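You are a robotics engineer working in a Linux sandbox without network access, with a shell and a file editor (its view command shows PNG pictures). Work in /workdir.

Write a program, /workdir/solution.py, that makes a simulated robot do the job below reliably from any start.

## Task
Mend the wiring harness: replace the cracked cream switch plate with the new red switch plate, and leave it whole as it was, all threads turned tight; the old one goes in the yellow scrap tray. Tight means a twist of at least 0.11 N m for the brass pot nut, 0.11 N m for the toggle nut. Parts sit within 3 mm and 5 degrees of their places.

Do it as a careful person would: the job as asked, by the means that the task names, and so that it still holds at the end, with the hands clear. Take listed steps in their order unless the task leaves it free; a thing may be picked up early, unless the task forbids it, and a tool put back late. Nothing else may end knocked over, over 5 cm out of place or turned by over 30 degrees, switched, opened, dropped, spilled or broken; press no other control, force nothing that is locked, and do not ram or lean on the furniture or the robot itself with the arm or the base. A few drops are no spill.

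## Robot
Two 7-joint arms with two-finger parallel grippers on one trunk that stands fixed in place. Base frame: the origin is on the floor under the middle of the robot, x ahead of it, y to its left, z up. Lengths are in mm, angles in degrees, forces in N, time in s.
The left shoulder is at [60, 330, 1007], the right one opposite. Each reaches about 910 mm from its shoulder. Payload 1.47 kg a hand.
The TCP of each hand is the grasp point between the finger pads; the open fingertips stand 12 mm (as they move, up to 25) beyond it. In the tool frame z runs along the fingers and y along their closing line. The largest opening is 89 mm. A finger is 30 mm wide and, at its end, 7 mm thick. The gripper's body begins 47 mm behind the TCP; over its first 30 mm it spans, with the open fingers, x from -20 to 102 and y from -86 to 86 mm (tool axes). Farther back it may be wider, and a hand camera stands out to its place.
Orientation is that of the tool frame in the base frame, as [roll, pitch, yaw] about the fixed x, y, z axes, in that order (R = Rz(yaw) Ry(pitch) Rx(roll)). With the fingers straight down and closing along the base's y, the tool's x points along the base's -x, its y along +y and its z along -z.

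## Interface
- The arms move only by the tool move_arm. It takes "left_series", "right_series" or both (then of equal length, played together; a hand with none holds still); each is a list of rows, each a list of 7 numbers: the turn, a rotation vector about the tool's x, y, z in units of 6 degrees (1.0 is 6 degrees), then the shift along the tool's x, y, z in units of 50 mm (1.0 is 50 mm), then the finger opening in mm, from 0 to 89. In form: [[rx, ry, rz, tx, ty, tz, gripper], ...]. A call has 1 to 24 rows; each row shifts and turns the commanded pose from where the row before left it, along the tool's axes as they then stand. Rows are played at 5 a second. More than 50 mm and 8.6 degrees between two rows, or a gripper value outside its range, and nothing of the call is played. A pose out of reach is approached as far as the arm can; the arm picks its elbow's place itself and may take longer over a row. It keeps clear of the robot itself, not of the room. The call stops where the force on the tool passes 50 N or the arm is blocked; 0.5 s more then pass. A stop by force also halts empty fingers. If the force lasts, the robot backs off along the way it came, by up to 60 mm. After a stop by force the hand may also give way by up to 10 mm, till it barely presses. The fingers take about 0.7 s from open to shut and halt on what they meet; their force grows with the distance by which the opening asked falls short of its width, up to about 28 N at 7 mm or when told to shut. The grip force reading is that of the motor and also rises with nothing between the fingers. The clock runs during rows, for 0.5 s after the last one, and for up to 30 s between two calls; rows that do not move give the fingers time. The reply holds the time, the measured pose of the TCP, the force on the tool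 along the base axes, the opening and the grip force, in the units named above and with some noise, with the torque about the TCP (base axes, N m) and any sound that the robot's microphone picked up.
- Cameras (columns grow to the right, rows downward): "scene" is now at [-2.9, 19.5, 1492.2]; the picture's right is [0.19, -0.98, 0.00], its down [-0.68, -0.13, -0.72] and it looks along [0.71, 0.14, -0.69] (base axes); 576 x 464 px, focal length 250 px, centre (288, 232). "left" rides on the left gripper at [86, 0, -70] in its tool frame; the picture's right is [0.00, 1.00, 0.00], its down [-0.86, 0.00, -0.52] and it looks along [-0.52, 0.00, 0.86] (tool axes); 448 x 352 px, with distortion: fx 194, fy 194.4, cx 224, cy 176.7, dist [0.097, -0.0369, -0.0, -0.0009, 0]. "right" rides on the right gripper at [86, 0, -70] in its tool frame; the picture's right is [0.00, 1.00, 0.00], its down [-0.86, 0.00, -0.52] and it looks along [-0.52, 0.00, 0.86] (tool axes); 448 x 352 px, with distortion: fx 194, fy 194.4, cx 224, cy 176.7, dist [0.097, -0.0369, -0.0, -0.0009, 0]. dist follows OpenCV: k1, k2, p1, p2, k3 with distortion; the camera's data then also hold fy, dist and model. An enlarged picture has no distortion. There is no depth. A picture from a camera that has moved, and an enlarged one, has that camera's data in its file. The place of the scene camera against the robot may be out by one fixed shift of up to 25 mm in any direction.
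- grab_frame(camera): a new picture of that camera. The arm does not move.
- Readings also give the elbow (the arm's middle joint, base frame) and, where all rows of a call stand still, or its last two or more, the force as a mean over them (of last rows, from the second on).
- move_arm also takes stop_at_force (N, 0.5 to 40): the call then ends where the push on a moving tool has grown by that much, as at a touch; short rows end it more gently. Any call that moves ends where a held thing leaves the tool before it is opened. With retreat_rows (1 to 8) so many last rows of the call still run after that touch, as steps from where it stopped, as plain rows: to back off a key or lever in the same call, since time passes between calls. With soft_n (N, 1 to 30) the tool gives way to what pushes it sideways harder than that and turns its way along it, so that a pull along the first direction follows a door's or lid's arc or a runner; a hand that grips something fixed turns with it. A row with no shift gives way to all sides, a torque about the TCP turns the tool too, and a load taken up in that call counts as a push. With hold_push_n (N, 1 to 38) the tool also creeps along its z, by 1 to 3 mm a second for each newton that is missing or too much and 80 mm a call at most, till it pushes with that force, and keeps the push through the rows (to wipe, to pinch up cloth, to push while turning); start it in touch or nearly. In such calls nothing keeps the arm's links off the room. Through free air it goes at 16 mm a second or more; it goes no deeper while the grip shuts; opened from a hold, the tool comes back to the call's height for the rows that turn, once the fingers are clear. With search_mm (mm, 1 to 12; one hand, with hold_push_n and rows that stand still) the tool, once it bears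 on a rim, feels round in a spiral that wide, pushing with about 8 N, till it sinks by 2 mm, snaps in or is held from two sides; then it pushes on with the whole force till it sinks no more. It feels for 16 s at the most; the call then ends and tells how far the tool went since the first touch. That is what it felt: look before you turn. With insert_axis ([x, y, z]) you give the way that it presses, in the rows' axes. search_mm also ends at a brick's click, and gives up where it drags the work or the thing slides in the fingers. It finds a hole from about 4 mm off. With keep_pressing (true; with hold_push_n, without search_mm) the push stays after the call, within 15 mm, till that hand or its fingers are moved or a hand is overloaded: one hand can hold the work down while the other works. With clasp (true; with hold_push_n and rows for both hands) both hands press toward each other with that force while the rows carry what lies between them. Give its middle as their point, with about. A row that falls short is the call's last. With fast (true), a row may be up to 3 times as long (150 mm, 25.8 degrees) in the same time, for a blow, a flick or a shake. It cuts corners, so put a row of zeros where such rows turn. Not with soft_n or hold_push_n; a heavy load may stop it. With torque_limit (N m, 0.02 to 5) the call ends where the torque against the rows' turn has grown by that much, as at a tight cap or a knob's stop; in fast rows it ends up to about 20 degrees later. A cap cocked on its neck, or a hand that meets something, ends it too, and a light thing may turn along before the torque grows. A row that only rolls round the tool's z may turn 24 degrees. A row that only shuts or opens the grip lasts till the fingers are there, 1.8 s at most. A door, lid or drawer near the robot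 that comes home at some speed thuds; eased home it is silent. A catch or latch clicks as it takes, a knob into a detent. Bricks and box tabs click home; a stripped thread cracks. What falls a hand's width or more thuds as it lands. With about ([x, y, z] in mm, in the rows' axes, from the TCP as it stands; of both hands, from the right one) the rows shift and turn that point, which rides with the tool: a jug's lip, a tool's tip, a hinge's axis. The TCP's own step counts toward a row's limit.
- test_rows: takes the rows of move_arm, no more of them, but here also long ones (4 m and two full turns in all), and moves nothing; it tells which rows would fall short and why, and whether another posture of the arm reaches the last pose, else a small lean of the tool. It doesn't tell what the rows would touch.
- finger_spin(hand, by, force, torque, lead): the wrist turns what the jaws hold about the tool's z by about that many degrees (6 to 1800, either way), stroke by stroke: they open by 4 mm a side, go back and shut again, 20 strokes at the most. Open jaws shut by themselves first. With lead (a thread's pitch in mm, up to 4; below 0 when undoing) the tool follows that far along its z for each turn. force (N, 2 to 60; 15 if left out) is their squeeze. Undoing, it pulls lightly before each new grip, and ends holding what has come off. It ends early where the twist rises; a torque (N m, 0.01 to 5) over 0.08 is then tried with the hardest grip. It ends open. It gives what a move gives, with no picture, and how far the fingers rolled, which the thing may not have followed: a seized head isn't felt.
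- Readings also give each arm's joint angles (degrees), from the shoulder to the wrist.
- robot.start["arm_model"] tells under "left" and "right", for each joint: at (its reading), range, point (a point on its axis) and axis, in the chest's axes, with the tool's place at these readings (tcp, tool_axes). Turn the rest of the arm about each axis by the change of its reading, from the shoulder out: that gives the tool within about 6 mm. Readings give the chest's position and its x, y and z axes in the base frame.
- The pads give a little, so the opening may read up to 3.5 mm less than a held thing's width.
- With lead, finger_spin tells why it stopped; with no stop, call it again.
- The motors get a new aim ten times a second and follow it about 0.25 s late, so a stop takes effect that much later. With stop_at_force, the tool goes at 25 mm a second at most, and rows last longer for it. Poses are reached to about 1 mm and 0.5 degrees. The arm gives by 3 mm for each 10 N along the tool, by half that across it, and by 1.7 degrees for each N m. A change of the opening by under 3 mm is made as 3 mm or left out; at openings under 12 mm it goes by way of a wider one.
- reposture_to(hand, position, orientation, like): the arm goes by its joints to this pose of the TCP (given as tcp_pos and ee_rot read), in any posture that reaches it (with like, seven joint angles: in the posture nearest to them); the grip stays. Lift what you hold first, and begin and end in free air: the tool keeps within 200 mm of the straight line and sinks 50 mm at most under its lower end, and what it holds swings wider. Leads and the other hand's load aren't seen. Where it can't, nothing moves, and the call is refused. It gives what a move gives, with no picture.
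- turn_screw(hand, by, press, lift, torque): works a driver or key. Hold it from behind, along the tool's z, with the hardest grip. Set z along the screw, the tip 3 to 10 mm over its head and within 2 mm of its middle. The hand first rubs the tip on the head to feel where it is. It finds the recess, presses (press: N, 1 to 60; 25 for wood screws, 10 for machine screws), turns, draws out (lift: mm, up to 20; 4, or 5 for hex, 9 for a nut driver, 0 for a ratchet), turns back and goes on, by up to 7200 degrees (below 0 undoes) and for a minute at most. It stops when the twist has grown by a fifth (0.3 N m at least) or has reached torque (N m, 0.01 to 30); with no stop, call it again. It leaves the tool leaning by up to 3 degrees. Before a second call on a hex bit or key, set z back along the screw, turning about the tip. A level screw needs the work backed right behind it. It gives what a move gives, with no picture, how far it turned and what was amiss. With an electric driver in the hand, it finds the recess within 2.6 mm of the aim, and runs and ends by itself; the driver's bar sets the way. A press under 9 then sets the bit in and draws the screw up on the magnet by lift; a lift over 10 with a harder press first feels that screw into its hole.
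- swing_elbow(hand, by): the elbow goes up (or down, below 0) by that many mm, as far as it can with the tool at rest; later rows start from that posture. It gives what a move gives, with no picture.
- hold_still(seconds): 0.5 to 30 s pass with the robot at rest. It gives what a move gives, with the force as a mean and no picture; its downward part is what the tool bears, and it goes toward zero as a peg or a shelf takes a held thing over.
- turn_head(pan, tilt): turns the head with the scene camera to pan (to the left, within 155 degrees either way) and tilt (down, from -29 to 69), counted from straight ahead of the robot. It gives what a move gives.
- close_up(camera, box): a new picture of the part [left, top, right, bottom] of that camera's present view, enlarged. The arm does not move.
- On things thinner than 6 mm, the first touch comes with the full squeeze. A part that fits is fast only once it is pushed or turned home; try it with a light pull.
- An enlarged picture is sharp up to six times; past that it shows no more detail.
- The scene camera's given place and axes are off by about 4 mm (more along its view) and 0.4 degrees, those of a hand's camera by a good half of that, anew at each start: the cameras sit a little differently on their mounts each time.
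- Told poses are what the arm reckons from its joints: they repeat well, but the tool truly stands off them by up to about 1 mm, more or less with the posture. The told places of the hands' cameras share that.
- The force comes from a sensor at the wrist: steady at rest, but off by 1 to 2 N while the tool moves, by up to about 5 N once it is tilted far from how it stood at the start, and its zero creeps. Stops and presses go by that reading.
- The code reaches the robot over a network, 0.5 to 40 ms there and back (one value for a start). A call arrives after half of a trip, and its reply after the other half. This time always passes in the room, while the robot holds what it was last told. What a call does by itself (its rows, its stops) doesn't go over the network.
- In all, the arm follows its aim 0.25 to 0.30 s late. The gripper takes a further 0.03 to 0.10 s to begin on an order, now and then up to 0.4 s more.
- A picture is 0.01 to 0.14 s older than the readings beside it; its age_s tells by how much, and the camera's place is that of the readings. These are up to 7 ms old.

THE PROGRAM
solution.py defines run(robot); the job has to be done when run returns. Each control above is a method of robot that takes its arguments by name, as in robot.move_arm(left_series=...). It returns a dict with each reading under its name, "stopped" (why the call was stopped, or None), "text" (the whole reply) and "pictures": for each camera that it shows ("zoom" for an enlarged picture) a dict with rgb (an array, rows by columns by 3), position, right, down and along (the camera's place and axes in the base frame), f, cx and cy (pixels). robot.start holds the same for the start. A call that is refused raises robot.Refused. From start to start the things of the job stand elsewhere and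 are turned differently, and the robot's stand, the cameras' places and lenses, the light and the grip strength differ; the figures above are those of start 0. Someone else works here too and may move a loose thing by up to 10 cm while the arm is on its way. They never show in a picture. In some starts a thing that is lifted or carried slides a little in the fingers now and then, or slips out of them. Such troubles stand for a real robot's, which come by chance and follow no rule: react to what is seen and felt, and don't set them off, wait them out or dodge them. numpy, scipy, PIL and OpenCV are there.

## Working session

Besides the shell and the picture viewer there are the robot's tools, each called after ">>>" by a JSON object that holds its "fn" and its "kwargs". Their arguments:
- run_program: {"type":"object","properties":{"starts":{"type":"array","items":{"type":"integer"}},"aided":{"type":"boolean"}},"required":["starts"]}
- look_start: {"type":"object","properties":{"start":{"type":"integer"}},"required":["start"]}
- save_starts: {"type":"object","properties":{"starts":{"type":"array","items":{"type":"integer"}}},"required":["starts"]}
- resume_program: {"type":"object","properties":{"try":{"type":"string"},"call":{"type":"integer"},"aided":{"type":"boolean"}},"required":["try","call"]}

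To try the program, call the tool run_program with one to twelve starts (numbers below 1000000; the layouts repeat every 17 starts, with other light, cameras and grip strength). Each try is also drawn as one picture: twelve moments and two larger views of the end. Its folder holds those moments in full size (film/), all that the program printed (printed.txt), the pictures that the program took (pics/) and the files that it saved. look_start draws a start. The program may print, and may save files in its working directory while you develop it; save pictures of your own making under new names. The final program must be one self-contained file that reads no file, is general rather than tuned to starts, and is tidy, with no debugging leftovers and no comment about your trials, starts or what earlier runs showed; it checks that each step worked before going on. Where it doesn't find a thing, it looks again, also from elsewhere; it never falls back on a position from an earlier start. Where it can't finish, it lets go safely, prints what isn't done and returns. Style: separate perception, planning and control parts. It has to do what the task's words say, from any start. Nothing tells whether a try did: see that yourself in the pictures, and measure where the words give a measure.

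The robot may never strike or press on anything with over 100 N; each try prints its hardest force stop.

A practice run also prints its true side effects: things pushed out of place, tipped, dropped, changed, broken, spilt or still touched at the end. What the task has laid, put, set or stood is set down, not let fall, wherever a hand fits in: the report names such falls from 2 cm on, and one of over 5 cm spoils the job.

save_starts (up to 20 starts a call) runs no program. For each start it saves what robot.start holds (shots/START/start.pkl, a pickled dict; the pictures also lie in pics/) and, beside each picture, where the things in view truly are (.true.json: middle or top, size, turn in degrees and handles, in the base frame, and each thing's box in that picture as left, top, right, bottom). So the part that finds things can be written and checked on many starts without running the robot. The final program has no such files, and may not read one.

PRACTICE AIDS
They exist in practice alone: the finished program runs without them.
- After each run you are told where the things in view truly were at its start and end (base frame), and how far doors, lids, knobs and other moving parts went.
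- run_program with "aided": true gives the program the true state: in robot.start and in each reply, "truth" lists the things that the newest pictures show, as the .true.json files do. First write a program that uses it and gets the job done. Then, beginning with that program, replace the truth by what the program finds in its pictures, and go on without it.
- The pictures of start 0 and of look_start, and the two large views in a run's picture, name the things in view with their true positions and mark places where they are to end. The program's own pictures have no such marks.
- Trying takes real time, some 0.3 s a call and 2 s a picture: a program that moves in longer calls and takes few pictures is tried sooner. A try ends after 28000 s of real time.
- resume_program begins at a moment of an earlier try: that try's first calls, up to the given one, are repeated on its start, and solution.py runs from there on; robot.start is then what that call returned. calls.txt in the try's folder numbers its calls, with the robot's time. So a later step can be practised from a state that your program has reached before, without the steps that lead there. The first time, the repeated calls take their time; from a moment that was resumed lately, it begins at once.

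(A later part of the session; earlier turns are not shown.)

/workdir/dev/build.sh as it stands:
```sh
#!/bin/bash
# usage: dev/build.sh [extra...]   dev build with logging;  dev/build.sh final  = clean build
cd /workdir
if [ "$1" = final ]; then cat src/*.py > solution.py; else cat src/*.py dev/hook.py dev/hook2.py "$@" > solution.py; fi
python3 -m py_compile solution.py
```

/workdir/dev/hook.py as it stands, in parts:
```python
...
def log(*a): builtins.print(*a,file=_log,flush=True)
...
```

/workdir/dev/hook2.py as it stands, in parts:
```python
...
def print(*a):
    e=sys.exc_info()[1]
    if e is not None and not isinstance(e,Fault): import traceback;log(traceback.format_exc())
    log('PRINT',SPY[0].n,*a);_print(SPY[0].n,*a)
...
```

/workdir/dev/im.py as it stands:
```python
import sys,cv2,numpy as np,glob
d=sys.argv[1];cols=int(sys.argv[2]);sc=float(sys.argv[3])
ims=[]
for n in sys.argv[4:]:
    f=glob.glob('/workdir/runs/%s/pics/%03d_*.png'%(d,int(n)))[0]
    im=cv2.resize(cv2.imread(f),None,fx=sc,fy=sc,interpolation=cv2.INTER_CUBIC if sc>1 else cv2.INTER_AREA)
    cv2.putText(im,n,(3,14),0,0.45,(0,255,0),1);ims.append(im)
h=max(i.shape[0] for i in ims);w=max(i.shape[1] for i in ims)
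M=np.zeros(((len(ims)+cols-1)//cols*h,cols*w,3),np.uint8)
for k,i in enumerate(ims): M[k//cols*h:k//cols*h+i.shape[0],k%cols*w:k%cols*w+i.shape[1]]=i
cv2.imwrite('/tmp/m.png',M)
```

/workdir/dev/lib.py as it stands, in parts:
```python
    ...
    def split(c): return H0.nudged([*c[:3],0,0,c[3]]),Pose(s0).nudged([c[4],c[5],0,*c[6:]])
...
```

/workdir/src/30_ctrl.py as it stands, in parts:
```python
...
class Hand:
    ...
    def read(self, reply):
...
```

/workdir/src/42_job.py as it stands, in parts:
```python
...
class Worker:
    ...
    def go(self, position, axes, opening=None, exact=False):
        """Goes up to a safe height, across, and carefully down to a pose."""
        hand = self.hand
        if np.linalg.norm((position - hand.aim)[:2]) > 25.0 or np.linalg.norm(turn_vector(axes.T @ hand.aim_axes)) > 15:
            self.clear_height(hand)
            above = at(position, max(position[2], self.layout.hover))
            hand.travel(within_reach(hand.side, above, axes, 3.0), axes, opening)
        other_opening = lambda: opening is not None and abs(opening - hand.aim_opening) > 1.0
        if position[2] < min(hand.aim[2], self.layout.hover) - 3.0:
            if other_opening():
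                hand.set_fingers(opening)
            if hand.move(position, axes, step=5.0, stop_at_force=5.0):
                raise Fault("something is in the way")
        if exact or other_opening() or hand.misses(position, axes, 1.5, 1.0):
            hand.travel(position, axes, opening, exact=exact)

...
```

View /tmp/m.png

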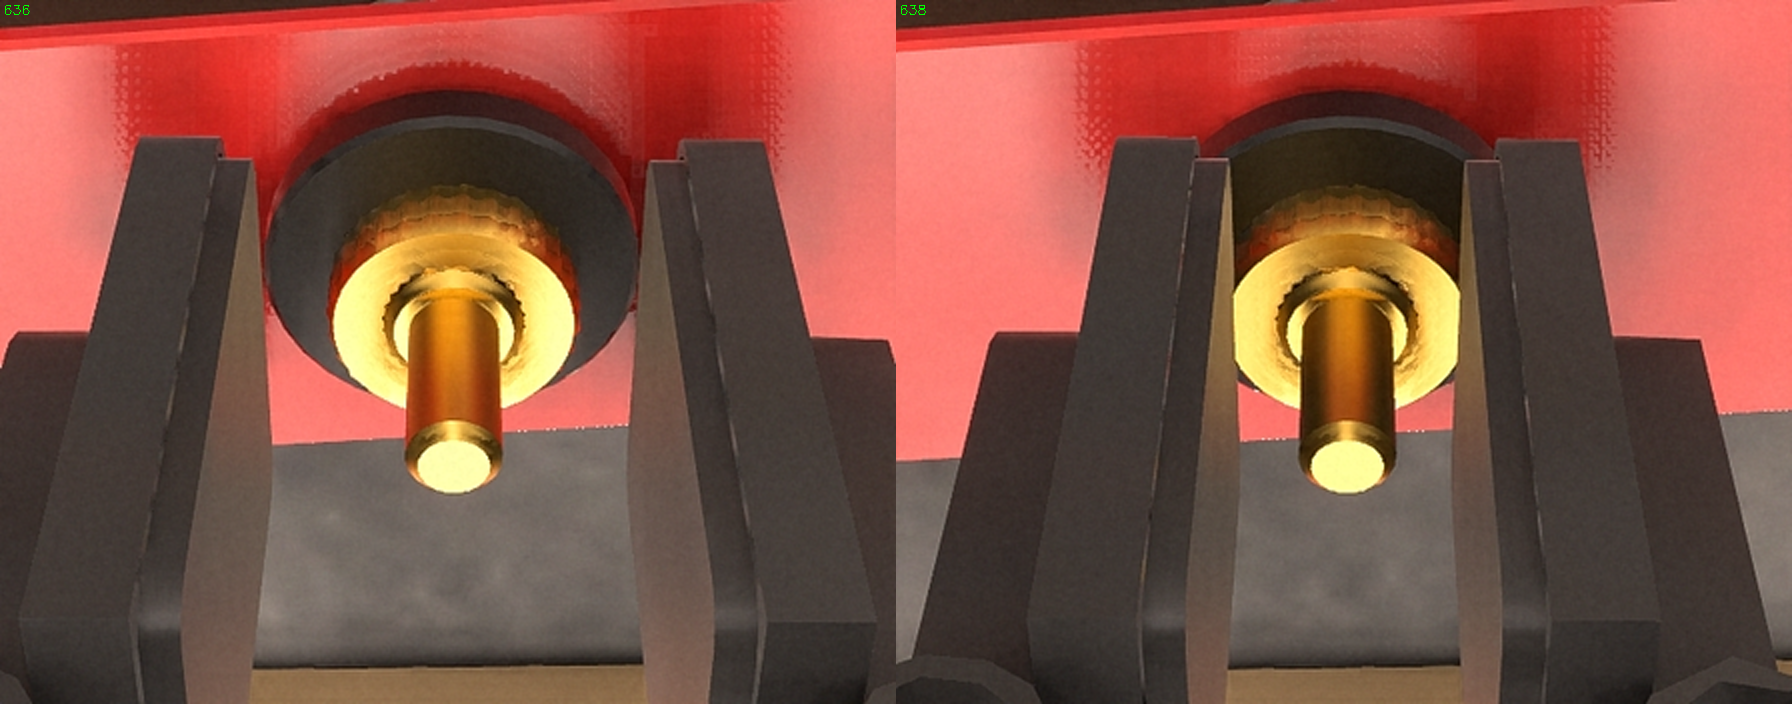

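```bash
cd /workdir; dev/build.sh final; python3 dev/lint.py; dev/build.sh; cp -r src /tmp/src_045
```

```text
unused []
move 845 undefined ['ROW_SHIFT', 'ROW_TURN'] unused []
travel 867 undefined ['ROW_SHIFT'] unused []
rise 891 undefined ['ROW_SHIFT'] unused []
roll_by 934 undefined ['ROW_ROLL'] unused []
unknowns 672 undefined ['shift', 'level'] unused []
poses 675 undefined ['unknowns', 'views'] unused []
```

>>> {"fn": "run_program", "kwargs": {"starts": [38,39,40,41,54,60,71,77]}}

```text
start 38: the program ran to its end; ended at 1213 s after 755 calls; force stops 0; side effects: none; picture: runs/045_start38/film.png
truly, at the start (base frame, mm): new red switch plate middle [590.0, -75.0, 916.0], turned -78.0 degrees; black dress washer middle [490.0, -60.0, 946.0], turned -90.0 degrees; black dress washer middle [490.0, -114.0, 946.0], turned -90.0 degrees; dome knob middle [490.0, -60.0, 964.0], turned -90.0 degrees; dome knob middle [490.0, -114.0, 964.0], turned -90.0 degrees; toggle nut middle [490.0, -4.0, 947.0], turned -90.0 degrees; cracked cream switch plate middle [490.0, -60.0, 943.0], turned -90.0 degrees; scrap top [536.0, 127.0, 904.0], turned -77.0 degrees; yellow scrap tray middle [536.0, 127.0, 912.0], turned -77.0 degrees; harness holder middle [490.0, -60.0, 935.0], turned -90.0 degrees; peg board middle [552.0, -238.0, 910.0], turned -90.0 degrees; plate rest middle [616.0, -69.0, 907.0], turned -78.0 degrees
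truly, at the end (base frame, mm): new red switch plate middle [487.0, -62.0, 943.0], turned -90.0 degrees; black dress washer middle [487.0, -62.0, 946.0], turned -90.0 degrees; black dress washer middle [486.0, -116.0, 946.0], turned -162.0 degrees; brass pot nut middle [487.0, -62.0, 951.0], turned -90.0 degrees; dome knob middle [487.0, -62.0, 964.0], turned -103.0 degrees; dome knob middle [486.0, -116.0, 964.0], turned -90.0 degrees; toggle nut middle [487.0, -6.0, 947.0], turned -86.0 degrees; cracked cream switch plate middle [534.0, 127.0, 905.0], turned 13.0 degrees; scrap top [536.0, 127.0, 904.0], turned -77.0 degrees; peg board middle [552.0, -238.0, 910.0], turned -90.0 degrees; yellow scrap tray middle [536.0, 127.0, 912.0], turned -77.0 degrees
truly, parts that move: cleaner lid turns from 0 (shut) to 105 (open) degrees: -0 at the start, -0 to -0 on the way, -0 at the end; buffing wheel turns from 0 (shut) to 360 (open) degrees: 0 at the start, 0 to 0 on the way, 0 at the end
261 take off a washer: it slipped out of the fingers
510 brass pot nut: tight with 0.23 N m
591 brass pot nut: tight with 0.20 N m
676 toggle nut: tight with 0.24 N m
755 Done.
clock 1213.3

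start 39: the program ran to its end; ended at 1161 s after 753 calls; force stops 0; side effects: none; picture: runs/045_start39/film.png
truly, at the start (base frame, mm): new red switch plate middle [656.0, -102.0, 916.0], turned -100.0 degrees; black dress washer middle [540.0, -110.0, 946.0], turned -90.0 degrees; black dress washer middle [540.0, -164.0, 946.0], turned -90.0 degrees; dome knob middle [540.0, -110.0, 964.0], turned -90.0 degrees; dome knob middle [540.0, -164.0, 964.0], turned -90.0 degrees; toggle nut middle [540.0, -54.0, 947.0], turned -90.0 degrees; cracked cream switch plate middle [540.0, -110.0, 943.0], turned -90.0 degrees; scrap top [598.0, 76.0, 904.0], turned -104.0 degrees; yellow scrap tray middle [598.0, 76.0, 912.0], turned -104.0 degrees; harness holder middle [540.0, -110.0, 935.0], turned -90.0 degrees; peg board middle [602.0, -288.0, 910.0], turned -90.0 degrees
truly, at the end (base frame, mm): new red switch plate middle [541.0, -110.0, 943.0], turned -90.0 degrees; black dress washer middle [541.0, -110.0, 946.0], turned -90.0 degrees; black dress washer middle [541.0, -164.0, 946.0], turned -91.0 degrees; brass pot nut middle [541.0, -110.0, 951.0], turned -88.0 degrees; dome knob middle [541.0, -110.0, 964.0], turned -78.0 degrees; dome knob middle [541.0, -164.0, 964.0], turned -90.0 degrees; toggle nut middle [541.0, -54.0, 947.0], turned -89.0 degrees; cracked cream switch plate middle [599.0, 76.0, 905.0], turned -14.0 degrees; scrap top [598.0, 76.0, 904.0], turned -104.0 degrees; peg board middle [602.0, -288.0, 910.0], turned -90.0 degrees
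truly, parts that move: buffing wheel turns from 0 (shut) to 360 (open) degrees: 0 at the start, 0 to 0 on the way, 0 at the end; cleaner lid turns from 0 (shut) to 105 (open) degrees: -0 at the start, -0 to -0 on the way, -0 at the end
491 brass pot nut: tight with 0.19 N m
577 brass pot nut: tight with 0.20 N m
667 toggle nut: tight with 0.25 N m
753 Done.
clock 1160.6

start 40: the program ran to its end; ended at 1345 s after 846 calls; force stops 0; side effects: none; picture: runs/045_start40/film.png
truly, at the start (base frame, mm): new red switch plate middle [744.0, -71.0, 916.0], turned -83.0 degrees; black dress washer middle [640.0, -60.0, 946.0], turned -90.0 degrees; black dress washer middle [640.0, -114.0, 946.0], turned -90.0 degrees; dome knob middle [640.0, -60.0, 964.0], turned -90.0 degrees; dome knob middle [640.0, -114.0, 964.0], turned -90.0 degrees; toggle nut middle [640.0, -4.0, 947.0], turned -90.0 degrees; cracked cream switch plate middle [640.0, -60.0, 943.0], turned -90.0 degrees; scrap top [702.0, 116.0, 904.0], turned -90.0 degrees; harness holder middle [640.0, -60.0, 935.0], turned -90.0 degrees; yellow scrap tray middle [702.0, 116.0, 912.0], turned -90.0 degrees
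truly, at the end (base frame, mm): new red switch plate middle [640.0, -60.0, 943.0], turned -90.0 degrees; black dress washer middle [641.0, -60.0, 946.0], turned -91.0 degrees; brass pot nut middle [640.0, -60.0, 951.0], turned -85.0 degrees; dome knob middle [640.0, -60.0, 964.0], turned -90.0 degrees; dome knob middle [640.0, -114.0, 964.0], turned -18.0 degrees; toggle nut middle [640.0, -4.0, 947.0], turned -86.0 degrees; cracked cream switch plate middle [703.0, 117.0, 905.0], turned 180.0 degrees; scrap top [702.0, 116.0, 904.0], turned -90.0 degrees
truly, parts that move: buffing wheel turns from 0 (shut) to 360 (open) degrees: 0 at the start, 0 to 0 on the way, 0 at the end
28 take off a knob: it slipped out of the fingers
597 brass pot nut: tight with 0.18 N m
681 brass pot nut: tight with 0.20 N m
770 toggle nut: tight with 0.21 N m
846 Done.
clock 1344.6

start 41: the program ran to its end; ended at 1136 s after 737 calls; force stops 0; side effects: none; picture: runs/045_start41/film.png
truly, at the start (base frame, mm): new red switch plate middle [584.0, -108.0, 916.0], turned -92.0 degrees; black dress washer middle [490.0, -110.0, 946.0], turned -90.0 degrees; black dress washer middle [490.0, -164.0, 946.0], turned -90.0 degrees; dome knob middle [490.0, -110.0, 964.0], turned -90.0 degrees; dome knob middle [490.0, -164.0, 964.0], turned -90.0 degrees; toggle nut middle [490.0, -54.0, 947.0], turned -90.0 degrees; cracked cream switch plate middle [490.0, -110.0, 943.0], turned -90.0 degrees; scrap top [542.0, 75.0, 904.0], turned -91.0 degrees; harness holder middle [490.0, -110.0, 935.0], turned -90.0 degrees; peg board middle [552.0, -288.0, 910.0], turned -90.0 degrees; yellow scrap tray middle [542.0, 75.0, 912.0], turned -91.0 degrees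; plate rest middle [610.0, -109.0, 907.0], turned -92.0 degrees
truly, at the end (base frame, mm): new red switch plate middle [490.0, -110.0, 943.0], turned -90.0 degrees; black dress washer middle [490.0, -109.0, 946.0], turned -92.0 degrees; black dress washer middle [489.0, -163.0, 946.0], turned -91.0 degrees; brass pot nut middle [490.0, -110.0, 951.0], turned -89.0 degrees; dome knob middle [490.0, -110.0, 964.0], turned -90.0 degrees; dome knob middle [489.0, -164.0, 964.0], turned -90.0 degrees; toggle nut middle [490.0, -54.0, 947.0], turned -87.0 degrees; cracked cream switch plate middle [542.0, 78.0, 905.0], turned -1.0 degrees; scrap top [542.0, 76.0, 904.0], turned -91.0 degrees; peg board middle [552.0, -288.0, 910.0], turned -90.0 degrees; harness holder middle [490.0, -110.0, 935.0], turned -90.0 degrees
truly, parts that move: buffing wheel turns from 0 (shut) to 360 (open) degrees: 0 at the start, 0 to 0 on the way, 0 at the end; cleaner lid turns from 0 (shut) to 105 (open) degrees: -0 at the start, -0 to -0 on the way, -0 at the end
494 brass pot nut: tight with 0.20 N m
580 brass pot nut: tight with 0.20 N m
664 toggle nut: tight with 0.25 N m
737 Done.
clock 1136.3

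start 54: the program ran to its end; ended at 1207 s after 790 calls; force stops 0; side effects: none; picture: runs/045_start54/film.png
truly, at the start (base frame, mm): new red switch plate middle [708.0, 18.0, 916.0], turned -94.0 degrees; black dress washer middle [590.0, -10.0, 946.0], turned -90.0 degrees; black dress washer middle [590.0, -64.0, 946.0], turned -90.0 degrees; dome knob middle [590.0, -10.0, 964.0], turned -90.0 degrees; dome knob middle [590.0, -64.0, 964.0], turned -90.0 degrees; toggle nut middle [590.0, 46.0, 947.0], turned -90.0 degrees; cracked cream switch plate middle [590.0, -10.0, 943.0], turned -90.0 degrees; scrap top [664.0, 187.0, 904.0], turned -84.0 degrees; harness holder middle [590.0, -10.0, 935.0], turned -90.0 degrees; peg board middle [652.0, -188.0, 910.0], turned -90.0 degrees; yellow scrap tray middle [664.0, 187.0, 912.0], turned -84.0 degrees
truly, at the end (base frame, mm): new red switch plate middle [590.0, -12.0, 943.0], turned -90.0 degrees; black dress washer middle [589.0, -12.0, 946.0], turned -90.0 degrees; brass pot nut middle [590.0, -12.0, 951.0], turned -85.0 degrees; dome knob middle [590.0, -12.0, 964.0], turned -90.0 degrees; dome knob middle [589.0, -66.0, 964.0], turned -89.0 degrees; toggle nut middle [590.0, 44.0, 947.0], turned -85.0 degrees; cracked cream switch plate middle [664.0, 189.0, 905.0], turned 6.0 degrees; scrap top [664.0, 187.0, 904.0], turned -84.0 degrees
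truly, parts that move: buffing wheel turns from 0 (shut) to 360 (open) degrees: 0 at the start, 0 to 0 on the way, 0 at the end; cleaner lid turns from 0 (shut) to 105 (open) degrees: -0 at the start, -0 to -0 on the way, -0 at the end
432 put back a brass pot nut: it slipped out of the fingers
533 brass pot nut: tight with 0.18 N m
629 brass pot nut: tight with 0.19 N m
709 toggle nut: tight with 0.22 N m
790 Done.
clock 1207.1

start 60: the program ran to its end; ended at 1220 s after 797 calls; force stops 0; side effects: none; picture: runs/045_start60/film.png
truly, at the start (base frame, mm): new red switch plate middle [726.0, -8.0, 916.0], turned -94.0 degrees; black dress washer middle [640.0, -10.0, 946.0], turned -90.0 degrees; black dress washer middle [640.0, -64.0, 946.0], turned -90.0 degrees; dome knob middle [640.0, -10.0, 964.0], turned -90.0 degrees; dome knob middle [640.0, -64.0, 964.0], turned -90.0 degrees; toggle nut middle [640.0, 46.0, 947.0], turned -90.0 degrees; cracked cream switch plate middle [640.0, -10.0, 943.0], turned -90.0 degrees; scrap top [683.0, 174.0, 904.0], turned -84.0 degrees; harness holder middle [640.0, -10.0, 935.0], turned -90.0 degrees; yellow scrap tray middle [683.0, 174.0, 912.0], turned -84.0 degrees; peg board middle [702.0, -188.0, 910.0], turned -90.0 degrees
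truly, at the end (base frame, mm): new red switch plate middle [639.0, -10.0, 943.0], turned -90.0 degrees; black dress washer middle [639.0, -10.0, 946.0], turned -91.0 degrees; brass pot nut middle [639.0, -10.0, 951.0], turned -86.0 degrees; dome knob middle [639.0, -10.0, 964.0], turned -90.0 degrees; dome knob middle [638.0, -64.0, 964.0], turned -90.0 degrees; toggle nut middle [639.0, 46.0, 947.0], turned 139.0 degrees; cracked cream switch plate middle [683.0, 174.0, 905.0], turned 6.0 degrees; scrap top [683.0, 174.0, 904.0], turned -84.0 degrees
truly, parts that move: cleaner lid turns from 0 (shut) to 105 (open) degrees: -0 at the start, -0 to -0 on the way, -0 at the end; buffing wheel turns from 0 (shut) to 360 (open) degrees: 0 at the start, 0 to 0 on the way, 0 at the end
527 brass pot nut: tight with 0.16 N m
630 brass pot nut: tight with 0.18 N m
719 toggle nut: tight with 0.20 N m
797 Done.
clock 1220.5

start 71: the program ran to its end; ended at 1407 s after 901 calls; force stops 0; side effects: none; picture: runs/045_start71/film.png
truly, at the start (base frame, mm): new red switch plate middle [708.0, 18.0, 916.0], turned -94.0 degrees; black dress washer middle [590.0, -10.0, 946.0], turned -90.0 degrees; black dress washer middle [590.0, -64.0, 946.0], turned -90.0 degrees; dome knob middle [590.0, -10.0, 964.0], turned -90.0 degrees; dome knob middle [590.0, -64.0, 964.0], turned -90.0 degrees; toggle nut middle [590.0, 46.0, 947.0], turned -90.0 degrees; cracked cream switch plate middle [590.0, -10.0, 943.0], turned -90.0 degrees; scrap top [664.0, 187.0, 904.0], turned -84.0 degrees; harness holder middle [590.0, -10.0, 935.0], turned -90.0 degrees; peg board middle [652.0, -188.0, 910.0], turned -90.0 degrees; yellow scrap tray middle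 [664.0, 187.0, 912.0], turned -84.0 degrees
truly, at the end (base frame, mm): new red switch plate middle [589.0, -11.0, 943.0], turned -90.0 degrees; black dress washer middle [590.0, -11.0, 946.0], turned -91.0 degrees; brass pot nut middle [589.0, -11.0, 951.0], turned -88.0 degrees; dome knob middle [589.0, -11.0, 964.0], turned -91.0 degrees; dome knob middle [589.0, -65.0, 964.0], turned -90.0 degrees; toggle nut middle [590.0, 45.0, 947.0], turned -82.0 degrees; cracked cream switch plate middle [662.0, 194.0, 905.0], turned 4.0 degrees; scrap top [663.0, 190.0, 904.0], turned -85.0 degrees
truly, parts that move: buffing wheel turns from 0 (shut) to 360 (open) degrees: 0 at the start, 0 to 0 on the way, 0 at the end; cleaner lid turns from 0 (shut) to 105 (open) degrees: -0 at the start, -0 to -0 on the way, -0 at the end
357 fit the new plate: the new plate does not lie flat on the holder
368 fit the new plate: the fingers closed to 40.3 mm where 38 mm were expected
381 fit the new plate: the fingers closed to 40.3 mm where 38 mm were expected
394 fit the new plate: the fingers closed to 40.3 mm where 38 mm were expected
407 fit the new plate: the fingers closed to 40.3 mm where 38 mm were expected
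420 fit the new plate: the fingers closed to 40.3 mm where 38 mm were expected
433 fit the new plate: the fingers closed to 40.3 mm where 38 mm were expected
446 fit the new plate: the fingers closed to 40.3 mm where 38 mm were expected
547 put back a brass pot nut: the fingers closed to 0.0 mm where 17 mm were expected
640 brass pot nut: tight with 0.19 N m
740 brass pot nut: tight with 0.18 N m
829 toggle nut: tight with 0.20 N m
901 Done.
clock 1407.2

start 77: the program ran to its end; ended at 1181 s after 752 calls; force stops 0; side effects: none; picture: runs/045_start77/film.png
truly, at the start (base frame, mm): new red switch plate middle [726.0, -8.0, 916.0], turned -94.0 degrees; black dress washer middle [640.0, -10.0, 946.0], turned -90.0 degrees; black dress washer middle [640.0, -64.0, 946.0], turned -90.0 degrees; dome knob middle [640.0, -10.0, 964.0], turned -90.0 degrees; dome knob middle [640.0, -64.0, 964.0], turned -90.0 degrees; toggle nut middle [640.0, 46.0, 947.0], turned -90.0 degrees; cracked cream switch plate middle [640.0, -10.0, 943.0], turned -90.0 degrees; scrap top [683.0, 174.0, 904.0], turned -84.0 degrees; harness holder middle [640.0, -10.0, 935.0], turned -90.0 degrees; yellow scrap tray middle [683.0, 174.0, 912.0], turned -84.0 degrees
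truly, at the end (base frame, mm): new red switch plate middle [639.0, -12.0, 943.0], turned -90.0 degrees; black dress washer middle [639.0, -12.0, 946.0], turned -98.0 degrees; brass pot nut middle [639.0, -12.0, 951.0], turned -86.0 degrees; dome knob middle [639.0, -12.0, 964.0], turned -90.0 degrees; dome knob middle [638.0, -66.0, 964.0], turned -90.0 degrees; toggle nut middle [639.0, 44.0, 947.0], turned 3.0 degrees; cracked cream switch plate middle [685.0, 176.0, 905.0], turned 6.0 degrees; scrap top [683.0, 174.0, 904.0], turned -84.0 degrees
truly, parts that move: buffing wheel turns from 0 (shut) to 360 (open) degrees: 0 at the start, 0 to 0 on the way, 0 at the end
510 brass pot nut: tight with 0.20 N m
593 brass pot nut: tight with 0.19 N m
676 toggle nut: tight with 0.22 N m
752 Done.
clock 1180.6
```

```bash
cd /workdir; ls runs/045_start40/pics/*.png | xargs -n1 basename | sed 's/_zoom.png//' | tr '\n' ' ' | cut -c1-200; echo; grep -v TRUTH runs/045_start71/log.txt | awk '/STEP.*fit the new/{f=1} /^382 /{f=0} f' | cut -c1-150 | sed 's/j7 \S* //; s/stop_at_force/saf/' | tail -62; grep -A1 -E "^(35[0-9]|36[0-9]) " runs/045_start71/log.txt | grep TRUTH | cut -c1-100
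```

```text
000_left.png 000_right.png 000_scene.png 001_left.png 002_right.png 007 010 013 016 023 025 040 045 048 050 053 056 058 061 064 068 096 100 102 131 149 153 171 175 240 244 310 314 379 383 403 407 427 

  SEE pick_plate search [707.99  17.09 915.28] yaw 86.3 [0.01 0.   0.  ] q0.96
335 l2  t544 [708.5, 23.7, 960.1] [179.9, -45.1, -93.9] F [-0.1, -0.2, 0.1] Tz 0.02 op 47.6 0.1
336 l reposture_to  t545 [708.4, 23.8, 959.9] [179.9, -45.1, -93.9] F [-0.1, -0.1, 0.1] Tz 0.02 op 47.6 0.0
337 l6 {'saf': 3.0} t547 [708.3, 23.7, 944.2] [179.9, -45.1, -93.9] F [0.1, -0.1, 0.1] Tz 0.0 op 47.6 0.0
338 l9 {'saf': 2.0} t549 [708.2, 23.8, 935.6] [179.9, -45.1, -93.8] F [0.1, -0.1, 0.2] Tz 0.01 op 47.6 0.0
339 l1  t550 [708.3, 23.8, 935.9] [-180.0, -45.1, -93.9] F [0.1, -0.1, 0.2] Tz 0.02 op 38.0 26.0
340 l6 {'saf': 8.0} t552 [708.4, 23.5, 947.4] [-180.0, -45.1, -93.9] F [0.1, 0.0, -0.2] Tz 0.01 op 38.0 26.2
341 l1 {'saf': 8.0} t553 [708.4, 23.6, 947.1] [179.9, -45.1, -93.9] F [-0.1, -0.1, 0.0] Tz 0.02 op 38.0 25.4
342 l6 {'saf': 8.0} t555 [708.2, 23.4, 959.5] [-180.0, -45.1, -93.9] F [0.1, -0.1, -0.5] Tz 0.0 op 38.0 26.4
343 l12 {'saf': 8.0} t558 [708.3, 23.3, 1014.2] [179.8, -45.0, -93.8] F [-0.1, -0.2, -0.5] Tz 0.01 op 38.0 25.6
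344 l6  t560 [548.2, 36.6, 1014.8] [-179.9, -45.1, -90.3] F [-0.1, -0.1, -0.3] Tz 0.02 op 38.0 25.7
345 pic left
  SEE look held_pose [-8.83  0.9  20.96] yaw -179.8 [  0.05 -45.1   -0.13] q0.95
  SEE sight_holder_past_plate search [590.15 -11.4  941.84] yaw 90.0 [0. 0. 0.] q0.80
346 l3  t562 [591.1, -2.6, 1015.1] [-180.0, -45.1, -89.8] F [0.0, 0.0, -0.3] Tz 0.0 op 38.0 25.8
347 l reposture_to  t562 [591.2, -2.5, 1014.8] [-180.0, -45.1, -89.8] F [-0.2, -0.1, -0.3] Tz 0.03 op 38.0 25.8
348 l13 {'saf': 3.0} t566 [591.1, -2.5, 976.0] [179.9, -45.1, -89.8] F [0.0, -0.2, -0.2] Tz 0.01 op 38.0 26.1
349 pic left
  SEE sight_stems search [590.3  -11.18 941.84] yaw 90.1 [ 0.  0. -0.] q0.78
350 l18 {'saf': 2.0} t567 [591.3, -2.8, 974.9] [179.9, -45.1, -89.8] F [-0.1, 0.1, 0.7] Tz 0.01 op 38.0 25.7
     >> stopped in row 4 (left hand): touch
351 l3 {'hold_push_n': 4.0, 'search_mm': 2.0} t579 [590.8, -4.3, 962.8] [-179.4, -45.3, -90.4] F [0.0, -0.3, 1.1] Tz 0.0 op 38.0 25.6
     >> the left tool went since the first touch: [-0.9, -1.4, -11.9]
     >> stopped in row 3 (left hand): it sank and bears again, or is held from two sides
352 l reposture_to  t580 [590.9, -4.1, 962.7] [179.9, -45.3, -89.9] F [-0.1, -0.1, 0.2] Tz 0.01 op 38.0 26.1
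353 l1  t581 [590.9, -4.1, 962.7] [179.9, -45.3, -89.8] F [0.0, -0.2, 0.1] Tz 0.01 op 46.4 0.0
354 l3  t582 [590.7, -4.1, 993.1] [-180.0, -45.3, -89.9] F [0.1, -0.4, 0.0] Tz -0.01 op 46.4 0.0
355 l2  t583 [590.8, -4.1, 1005.3] [179.9, -45.3, -89.9] F [0.0, -0.1, -0.1] Tz 0.01 op 46.4 0.0
356 l7  t585 [590.6, -13.1, 1015.0] [179.9, 0.1, -89.9] F [-0.2, -0.3, 0.0] Tz 0.0 op 88.7 0.0
357 pic left
  SEE sight_plate find_oblong [590.4   -8.78 941.91] yaw 90.2 [-0.02 -0.02  0.  ] q0.95
PRINT 357 fit the new plate: the new plate does not lie flat on the holder
358 l1  t586 [590.7, -12.8, 1014.9] [179.9, 0.1, -90.0] F [-0.2, -0.3, -0.1] Tz 0.0 op 88.7 0.1
359 l2  t587 [590.6, -8.7, 1014.4] [179.8, 0.1, -90.0] F [-0.3, -0.3, -0.1] Tz 0.0 op 88.7 0.0
360 pic left
  SEE sight_plate find_oblong [590.46  -8.9  942.09] yaw 90.2 [-0.13 -0.04  0.  ] q0.94
361 l1  t588 [590.7, -8.7, 1014.7] [179.9, 0.1, -89.9] F [-0.2, -0.2, -0.1] Tz 0.0 op 47.6 0.0
362 l7 {'saf': 5.0} t590 [591.0, -8.9, 984.3] [179.8, 0.1, -89.9] F [-0.2, -0.3, 0.0] Tz 0.0 op 47.6 0.0
363 pic left
  SEE pick_plate search [590.44  -9.18 941.78] yaw 90.2 [ 0.02 -0.   -0.  ] q0.87
364 l2  t591 [590.9, -9.0, 984.5] [179.9, 0.1, -89.9] F [-0.2, -0.3, 0.0] Tz 0.0 op 47.6 0.1
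365 l reposture_to  t592 [590.3, -9.1, 984.9] [179.9, 0.0, -89.9] F [-0.2, -0.2, 0.1] Tz 0.0 op 47.6 0.0
366 l6 {'saf': 3.0} t594 [589.9, -8.7, 967.6] [179.8, 0.1, -89.9] F [-0.1, -0.3, 0.1] Tz -0.01 op 47.6 0.1
367 l9 {'saf': 2.0} t596 [590.5, -9.5, 958.9] [179.8, 0.1, -89.9] F [-0.2, -0.3, 0.1] Tz 0.0 op 47.6 0.0
368 l1  t602 [592.0, -8.4, 959.6] [-179.5, 0.0, -89.3] F [3.3, -1.4, -0.4] Tz 0.26 op 40.3 25.7
PRINT 368 fit the new plate: the fingers closed to 40.3 mm where 38 mm were expected
369 l1  t603 [590.0, -9.5, 958.7] [180.0, 0.0, -89.8] F [-0.1, -0.3, 0.2] Tz -0.01 op 47.6 0.1
370 l3  t604 [589.8, -9.0, 988.9] [180.0, 0.0, -89.8] F [0.0, -0.3, 0.0] Tz -0.01 op 47.6 0.0
371 l2  t605 [590.7, -8.9, 1004.8] [180.0, 0.0, -89.8] F [-0.2, -0.2, 0.1] Tz -0.01 op 47.6 0.0
372 l2  t606 [589.8, -9.3, 1014.7] [180.0, 0.0, -89.7] F [0.0, -0.3, 0.1] Tz -0.01 op 88.7 0.1
373 pic left
  SEE sight_plate find_oblong [590.48  -8.83 941.81] yaw 90.1 [-0.04 -0.    0.  ] q0.94
374 l1  t608 [589.9, -9.3, 1014.9] [-179.9, 0.0, -89.7] F [0.0, -0.1, 0.1] Tz -0.01 op 48.4 0.0
375 l7 {'saf': 5.0} t610 [590.3, -8.1, 984.5] [-179.9, 0.0, -89.7] F [-0.1, -0.2, 0.1] Tz 0.0 op 48.4 0.1
376 pic left
  SEE pick_plate search [590.51  -8.85 941.82] yaw 90.1 [ 0.06 -0.   -0.  ] q0.87
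377 l2  t611 [590.2, -8.3, 984.4] [-179.9, 0.0, -89.7] F [-0.1, -0.3, 0.0] Tz 0.0 op 48.4 0.0
378 l reposture_to  t612 [590.2, -8.3, 984.4] [-179.9, 0.0, -89.7] F [-0.1, -0.2, 0.0] Tz 0.0 op 48.4 0.0
379 l6 {'saf': 3.0} t613 [590.1, -8.7, 967.4] [180.0, 0.0, -89.7] F [0.0, -0.2, 0.0] Tz 0.0 op 48.4 0.0
380 l9 {'saf': 2.0} t616 [590.6, -8.7, 958.4] [180.0, 0.0, -89.7] F [0.1, -0.3, 0.1] Tz 0.0 op 48.4 0.1
381 l1  t621 [591.9, -8.2, 959.0] [-179.6, -0.1, -89.4] F [4.1, -2.1, -1.0] Tz 0.29 op 40.3 25.6
PRINT 381 fit the new plate: the fingers closed to 40.3 mm where 38 mm were expected
```

```bash
cd /workdir; cat > /tmp/fh.py <<'EOF'
import glob,re,ast,os,math
tl=lambda o: math.sqrt(55**2-(o/2-9)**2)-30
for d in sorted(glob.glob('/workdir/runs/*')):
    if int(d.split('/')[-1][:3])<21 or not os.path.exists(d+'/log.txt'): continue
    L=open(d+'/log.txt').read().split('\n');step='';out=[];done=set()
    for i,ln in enumerate(L):
        if ln.startswith('STEP'): step=' '.join(ln.split()[2:]);k=i;first=True
        m=re.match(r'\d+ ([lr])\S* .*t\d+ (\[[^\]]*\]) (\[[^\]]*\]) .* op (\S+) (\S+)',ln)
        if m and 'touch' in L[i+1] and (step.startswith('find') or step.startswith('take off') and 'nut' in step) and first:
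            first=False;z=ast.literal_eval(m[2])[2]-tl(float(m[4]))
            z-=29 if step.startswith('find') else 4 if 'pot' in step else 0
            out.append('%s:%s %.1f'%(m[1],'K' if step.startswith('find') else 'P' if 'pot' in step else 'T',z-944))
    if len(out)>1: print(d[-12:],int(d.split('start')[1])%17,' '.join(out))
EOF
python3 /tmp/fh.py; grep -v TRUTH runs/045_start71/log.txt | sed -n 25,45p | cut -c1-150
```

```text
/023_start12 12 r:K 0.0 r:P 0.7 r:P 0.6 r:T 0.8
s/023_start9 9 r:K -0.2 r:P 0.3 r:P 0.2 l:T 0.6
/024_start12 12 r:K 0.2 r:P 0.5 r:P 0.6 r:T 0.6
/024_start17 0 r:K 0.1 r:P 0.7 r:P 0.7 r:T 1.0
/024_start19 2 r:K 0.3 r:P 0.8 r:P 0.9 r:T 1.0
/024_start20 3 r:K 0.4 r:P 0.8 r:P 0.8 r:T 1.0
s/024_start4 4 r:K 0.2 r:P 0.8 r:P 0.5 r:T 0.7
s/024_start6 6 r:K 0.2 r:P 0.9 r:P 0.8 r:T 0.7
s/024_start9 9 r:K -0.1 r:P 0.3 r:P 0.1 l:T 0.8
/025_start18 1 r:K 0.5 r:P 1.0 r:P 1.0 r:T 0.9
/025_start19 2 r:K 0.3 r:P 0.8 r:P 0.8 r:T 1.1
/025_start21 4 r:K 0.1 r:P 0.4 r:P 0.3 r:T 0.7
/025_start22 5 r:K 0.4 r:P 1.0 r:P 0.8 r:T 1.0
/025_start24 7 r:K -0.1 r:P 0.4 r:P 0.5 r:T 0.4
s/025_start9 9 r:K -0.2 r:P 0.3 r:P 0.4 l:T 0.7
/029_start26 9 r:K -0.3 r:P -0.1 r:P 0.2 l:T 0.0
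/029_start28 11 r:K -0.3 r:P 0.2 r:P 0.1 r:T 0.4
/029_start29 12 r:K 0.4 r:P 1.1 r:P 1.2 r:T 1.6
/029_start30 13 r:K 0.2 r:P 0.5 r:P 0.6 r:T 0.7
/045_start38 4 r:K 0.0 r:P 0.4 r:P 0.5 r:T 0.3
/045_start39 5 r:K 0.1 r:P 0.8 r:P 0.6 r:T 0.9
/045_start40 6 r:K -0.7 r:P 0.1 r:P 0.0 r:T 0.0
/045_start41 7 r:K 0.5 r:P 0.8 r:P 0.9 r:T 0.9
/045_start54 3 r:K -0.4 r:P 0.3 r:P 0.4 r:T 0.4
/045_start60 9 r:K 1.8 r:P 2.0 r:P 2.1 l:T 1.0
/045_start71 3 r:K -2.2 r:P -1.8 r:P -1.8 r:T -2.0
/045_start77 9 r:K 0.2 r:P 0.6 r:P 0.6 l:T 0.6
16 r6  t32 [656.4, -195.8, 1028.8] [180.0, -0.1, 89.7] j7 -80.0 F [0.0, -0.4, -0.2] Tz 0.01 op 88.7 0.0
17 pic right
  SEE find_peg_board find_oblong [ 651.86 -190.17  905.84] yaw -0.2 [0. 0. 0.] q0.89
STEP 17 take off a knob
18 r5  t34 [589.2, -75.6, 1005.0] [180.0, -0.1, 89.7] j7 -65.7 F [0.2, 0.0, 0.0] Tz -0.01 op 29.6 0.0
19 pic right
  SEE sight_post search [590.74 -11.4  941.84] yaw 89.8 [ 0.  0. -0.] q0.70
20 r2  t35 [590.3, -66.4, 1004.9] [-179.9, -0.1, 89.7] j7 -64.9 F [0.1, -0.1, 0.1] Tz 0.01 op 29.6 0.0
21 r reposture_to  t36 [590.1, -65.3, 1005.0] [-179.9, -0.1, 89.7] j7 -64.8 F [0.2, -0.1, 0.1] Tz 0.0 op 29.6 0.0
22 r7 {'stop_at_force': 4.0} t38 [590.4, -65.2, 979.4] [-179.9, -0.1, 89.7] j7 -64.8 F [0.1, 0.0, 0.0] Tz 0.0 op 29.6 0.1
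23 r1  t39 [590.4, -65.2, 979.7] [-179.9, -0.1, 89.7] j7 -64.8 F [0.0, 0.0, 0.5] Tz 0.0 op 18.8 25.5
24 r2  t40 [590.5, -65.2, 985.7] [-179.9, -0.1, 89.7] j7 -64.8 F [0.0, -0.1, -0.1] Tz 0.01 op 18.8 25.8
     >> heard: pop
25 r6 {'stop_at_force': 8.0} t42 [590.6, -65.5, 997.8] [-179.9, -0.1, 89.7] j7 -64.7 F [0.1, -0.1, -0.3] Tz 0.0 op 18.8 26.0
26 r2 {'stop_at_force': 8.0} t43 [590.1, -65.5, 1005.3] [-179.9, -0.1, 89.7] j7 -64.7 F [0.1, -0.2, -0.3] Tz 0.0 op 18.8 26.3
27 r8  t45 [598.6, -329.6, 1004.5] [-180.0, 0.0, 89.6] j7 -91.7 F [0.0, -0.2, -0.1] Tz 0.01 op 18.8 25.6
28 r12 {'stop_at_force': 5.0} t48 [598.7, -329.4, 949.0] [-179.9, 0.1, 89.7] j7 -92.1 F [0.0, -0.1, -0.1] Tz 0.0 op 18.8 25.6
29 r7 {'stop_at_force': 3.0} t50 [598.9, -329.0, 930.2] [-179.9, 0.1, 89.7] j7 -93.0 F [-0.2, -0.2, -0.1] Tz 0.0 op 18.8 25.9
30 r15 {'stop_at_force': 2.0} t52 [598.5, -329.3, 924.9] [-179.9, 0.1, 89.7] j7 -93.1 F [0.1, -0.2, 0.5] Tz 0.0 op 18.8 25.8
     >> stopped in row 8 (right hand): touch
31 r1  t53 [598.5, -329.3, 924.9] [-179.9, 0.1, 89.7] j7 -93.1 F [-0.1, -0.2, 0.4] Tz 0.0 op 18.8 25.8
```

```bash
cd /workdir; f(){ awk -v a=$2 -v b=$3 '/^[0-9]+ /{n=$1} n>=a&&n<=b' runs/$1/log.txt | sed 's/j7 \S* //; s/stop_at_force/saf/; s/ t[0-9]* / /' | cut -c1-${4:-170}; }; f 045_start71 505 549 | grep -v "^     >> stopped" | tail -50
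```

```text
508 r3  [590.6, -64.5, 998.8] [179.7, 0.4, 89.9] F [0.3, -0.2, 0.1] Tz 0.0 op 34.8 0.1
509 r2  [590.2, -64.8, 1004.8] [179.7, 0.4, 89.9] F [0.2, -0.2, -0.1] Tz 0.0 op 34.8 0.0
STEP 509 put back a washer
510 r11  [599.3, -432.2, 1004.9] [-179.9, -0.3, 90.0] F [0.1, 0.1, -0.2] Tz -0.01 op 34.8 0.2
511 r10 {'saf': 5.0} [599.8, -432.4, 958.6] [-179.9, -0.3, 90.0] F [0.2, 0.0, -0.2] Tz 0.0 op 34.8 0.0
512 pic right
  SEE sight_part search [ 599.45 -431.71  898.77] yaw 0.0 [0. 0. 0.] q0.95
513 r2  [599.8, -432.4, 958.6] [-179.9, -0.2, 90.0] F [0.2, 0.1, -0.1] Tz -0.01 op 34.8 0.2
514 r reposture_to  [599.6, -431.3, 958.7] [-179.9, -0.2, 90.0] F [0.1, -0.2, 0.0] Tz 0.0 op 34.8 0.1
515 r11 {'saf': 3.0} [599.5, -431.3, 926.8] [-179.9, -0.2, 90.0] F [0.1, -0.3, 0.0] Tz 0.0 op 34.8 0.0
516 r7 {'saf': 2.0} [599.6, -431.3, 922.8] [-179.9, -0.2, 89.9] F [-0.1, 0.0, 0.5] Tz -0.01 op 34.8 0.1
517 r1  [599.5, -431.3, 923.8] [-179.9, -0.2, 90.0] F [0.4, 0.0, 0.0] Tz 0.0 op 34.8 0.0
518 r1  [599.5, -431.2, 923.8] [-179.9, -0.2, 90.0] F [0.2, 0.0, 0.0] Tz 0.0 op 26.1 25.5
519 r6 {'saf': 8.0} [599.2, -431.9, 935.1] [-179.9, -0.2, 90.0] F [0.0, -0.1, 0.1] Tz -0.01 op 26.1 26.5
520 r4 {'saf': 8.0} [599.3, -431.8, 954.2] [-180.0, -0.2, 90.0] F [0.3, -0.3, -0.3] Tz 0.0 op 26.1 26.1
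521 r3  [599.3, -431.7, 983.7] [-179.9, -0.2, 90.0] F [0.5, -0.2, -0.3] Tz -0.01 op 26.1 26.7
522 r2  [599.5, -431.7, 1005.3] [-179.9, -0.2, 90.0] F [0.4, -0.2, -0.1] Tz 0.0 op 26.1 25.1
523 r12  [590.2, -22.7, 1004.6] [179.8, -0.2, 89.8] F [0.3, -0.1, 0.0] Tz 0.0 op 26.1 25.8
524 pic right
  SEE look held_pose [-0.26 -0.39 23.44] yaw -180.0 [-3.77 -0.04 -0.01] q0.93
  SEE sight_post search [590.3  -12.14 941.84] yaw 89.9 [ 0.  0. -0.] q0.84
525 r2  [589.0, -12.3, 1004.6] [176.1, -0.2, 89.9] F [0.2, 0.1, 0.1] Tz 0.0 op 26.1 25.6
526 r reposture_to  [589.1, -12.5, 1004.5] [176.1, -0.2, 89.9] F [0.1, 0.0, -0.2] Tz 0.0 op 26.1 25.4
527 r10 {'saf': 3.0} [588.6, -12.2, 976.5] [176.1, -0.2, 89.9] F [0.4, -0.2, 0.2] Tz 0.01 op 26.1 26.1
528 r2  [588.6, -12.1, 976.9] [176.1, -0.2, 89.9] F [0.2, -0.1, 0.1] Tz 0.01 op 26.1 25.5
529 r2  [589.6, -12.1, 976.8] [176.1, -0.2, 89.9] F [0.4, 0.0, 0.4] Tz 0.01 op 26.1 25.9
530 r2  [589.6, -12.1, 976.9] [176.1, -0.2, 89.9] F [0.3, 0.0, 0.3] Tz 0.01 op 26.1 26.0
531 r2  [588.8, -10.8, 977.0] [176.1, -0.2, 89.9] F [0.4, -0.1, 0.2] Tz 0.01 op 26.1 25.7
532 r2  [588.7, -11.9, 977.3] [176.1, -0.2, 89.9] F [0.2, 0.0, 0.1] Tz 0.0 op 26.1 26.3
533 r16 {'saf': 2.0} [588.7, -11.3, 973.0] [176.1, -0.2, 89.9] F [0.4, 0.5, 0.6] Tz 0.01 op 26.1 26.1
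534 r3 {'hold_push_n': 4.0, 'search_mm': 2.0} [589.6, -10.4, 968.0] [177.3, 0.6, 89.7] F [0.2, 0.0, 0.6] Tz 0.0 op 26.1 26.0
     >> the right tool went since the first touch: [0.8, 1.1, 0.0]
535 r reposture_to  [589.4, -10.5, 968.1] [176.3, 0.1, 89.7] F [0.4, -0.3, 0.3] Tz 0.0 op 26.1 26.0
536 r1  [589.4, -10.5, 968.1] [176.3, 0.1, 89.7] F [0.5, -0.1, 0.2] Tz 0.0 op 35.1 0.0
537 r3  [589.5, -10.6, 998.1] [176.3, 0.1, 89.7] F [0.2, -0.1, 0.0] Tz 0.0 op 35.1 0.0
538 r2  [589.4, -10.7, 1004.9] [176.3, 0.1, 89.7] F [0.2, -0.2, 0.3] Tz 0.0 op 35.1 0.0
STEP 538 put back a brass pot nut
539 r10  [699.1, -330.8, 1004.9] [180.0, -0.1, 90.1] F [0.0, -0.2, -0.1] Tz -0.01 op 27.3 0.1
540 r10 {'saf': 5.0} [699.2, -330.0, 958.1] [180.0, -0.1, 90.1] F [0.2, -0.3, 0.3] Tz 0.0 op 27.3 0.1
541 pic right
  SEE sight_part search [ 698.84 -330.94  897.65] yaw 0.0 [0. 0. 0.] q0.95
542 r2  [699.0, -331.1, 957.4] [180.0, -0.1, 90.1] F [0.0, -0.2, 0.2] Tz 0.0 op 27.3 0.0
543 r reposture_to  [699.0, -331.0, 957.4] [180.0, -0.1, 90.1] F [0.0, -0.2, -0.1] Tz 0.0 op 27.3 0.0
544 r11 {'saf': 3.0} [699.1, -331.0, 925.9] [180.0, -0.1, 90.1] F [0.0, -0.3, 0.0] Tz 0.0 op 27.3 0.0
545 r7 {'saf': 2.0} [698.6, -330.9, 922.6] [-179.9, -0.1, 90.1] F [-0.1, -0.2, 0.6] Tz 0.0 op 27.3 0.4
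546 r1  [698.6, -331.0, 923.8] [180.0, -0.1, 90.1] F [-0.1, 0.0, 0.1] Tz -0.01 op 27.3 0.1
547 r1  [698.6, -331.0, 923.8] [180.0, -0.1, 90.1] F [-0.1, -0.2, 0.1] Tz 0.0 op 0.0 20.6
PRINT 547 put back a brass pot nut: the fingers closed to 0.0 mm where 17 mm were expected
548 r1  [698.6, -331.0, 923.8] [180.0, -0.1, 90.1] F [0.0, -0.3, 0.2] Tz 0.0 op 8.1 0.1
549 r3  [698.1, -331.0, 953.4] [180.0, -0.1, 90.1] F [0.2, -0.1, -0.2] Tz 0.01 op 8.1 0.1
```

```bash
cd /workdir; cat > dev/f2.sh <<'EOF'
#!/bin/bash
awk -v a=$2 -v b=$3 '/^[0-9]+ /{n=$1} n>=a&&n<=b' /workdir/runs/$1/log.txt | sed 's/j7 \S* //; s/stop_at_force/saf/; s/ t[0-9]* / /' | cut -c1-${4:-170}
EOF
chmod +x dev/f2.sh; dev/f2.sh 045_start71 549 575 | grep -E "SEE|LOC|ALIKE|PRINT|heard"; echo; dev/f2.sh 045_start40 24 105 | grep -E "SEE|LOC|ALIKE|PRINT|heard|left the"; echo; dev/f2.sh 045_start38 255 290 | grep -E "SEE|LOC|ALIKE|PRINT|heard|left the"; echo; dev/f2.sh 045_start54 425 465 | grep -E "SEE|LOC|ALIKE|PRINT|heard|left the"
```

```text
  SEE sight_part search [ 709.7  -340.01  897.45] yaw 0.0 [0. 0. 0.] q0.01
  ALIKE 557 8s [ 657 -371  935]/59/0.94 [ 655 -327  934]/29/0.79 [ 617 -363  933]/0/0.73 [ 685 -406  935]/59/0.72 [ 610 -323  934]/29/0.68 [ 662 -336  902]/59/0.22
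  LOC 562 brass pot nut [ 685.23 -424.11  900.27] tilt 1 dir -36 q0.92

     >> heard: pop
     >> stopped in row 6 (right hand): the held thing left the tool
PRINT 28 take off a knob: it slipped out of the fingers
  ALIKE 32 9s [ 627 -255  937]/45/0.67 [ 673 -255  937]/45/0.52 [ 611 -274  944]/89/0.50 [ 674 -274  911]/89/0.50 [ 637 -274  944]/89/0.39 [ 559 -254  944]/89/0.39
  LOC 38 knob [ 625.76 -255.24  902.84] tilt 123 dir 84 q0.35
  LOC 42 knob [ 677.17 -257.44  904.49] tilt 132 dir 91 q0.16
  LOC 46 knob [ 610.86 -277.52  906.61] tilt 46 dir -161 q0.36
  ALIKE 48 9s [ 610 -230  904]/45/0.59 [ 672 -257  911]/89/0.54 [ 662 -223  937]/45/0.52 [ 612 -271  944]/89/0.51 [ 633 -260  911]/89/0.49 [ 624 -235  935]/0/0.48
  LOC 53 knob [ 604.1  -228.27  916.15] tilt 90 dir -143 q0.65
  ALIKE 76 11s [ 641 -375  911]/89/0.80 [ 560 -323  944]/89/0.36 [ 586 -315  904]/45/0.27 [ 578 -392  904]/45/0.24 [ 594 -361  944]/89/0.22 [ 586 -329  904]/45/0.22
  LOC 81 knob [ 650.52 -375.9   908.45] tilt 90 dir -89 q0.78

     >> stopped in row 8 (right hand): the held thing left the tool
PRINT 261 take off a washer: it slipped out of the fingers
  ALIKE 267 11s [ 497 -463  903]/29/0.62 [ 570 -417  903]/29/0.60 [ 523 -412  904]/59/0.46 [ 421 -414  938]/89/0.33 [ 407 -482  905]/89/0.25 [ 407 -517  905]/89/0.24
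  LOC 272 washer [ 496.81 -462.14  901.63] tilt 2 dir -36 q0.62

     >> stopped in row 7 (right hand): the held thing left the tool
PRINT 432 put back a brass pot nut: it slipped out of the fingers
  ALIKE 436 9s [ 640 -204  902]/0/0.86 [ 633 -206  935]/29/0.44 [605 -81 905]/89/0.40 [ 598 -207  935]/29/0.38 [ 667 -152  903]/59/0.38 [ 581 -208  936]/59/0.38
  LOC 441 brass pot nut [ 640.76 -201.92  909.78] tilt 0 dir 110 q0.80
  SEE look held_pose [-5.09 -0.77 25.96] yaw 180.0 [-0.74  0.11  0.  ] q0.82
  SEE sight_post search [590.06 -11.95 943.64] yaw 89.9 [ 0.  0. -0.] q0.90
```

```bash
cd /workdir; python3 dev/im.py 045_start41 2 1.6 25 45; ls runs/045_start41/pics/*.png | xargs -n1 basename | sed 's/_zoom.png//' | tr '\n' ' '
```

```text
000_left.png 000_right.png 000_scene.png 001_left.png 002_right.png 007 009 012 015 021 023 043 048 067 072 144 148 215 219 288 292 312 316 336 340 344 356 366 369 372 384 388 398 401 413 432 445 455 468 551 563 640 653 728 740 762 774 Traceback (most recent call last):
  File "/workdir/dev/im.py", line 5, in <module>
    f=glob.glob('/workdir/runs/%s/pics/%03d_*.png'%(d,int(n)))[0]
      ~~~~~~~~~~~~~~~~~~~~~~~~~~~~~~~~~~~~~~~~~~~~~~~~~~~~~~~~^^^
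IndexError: list index out of range
```

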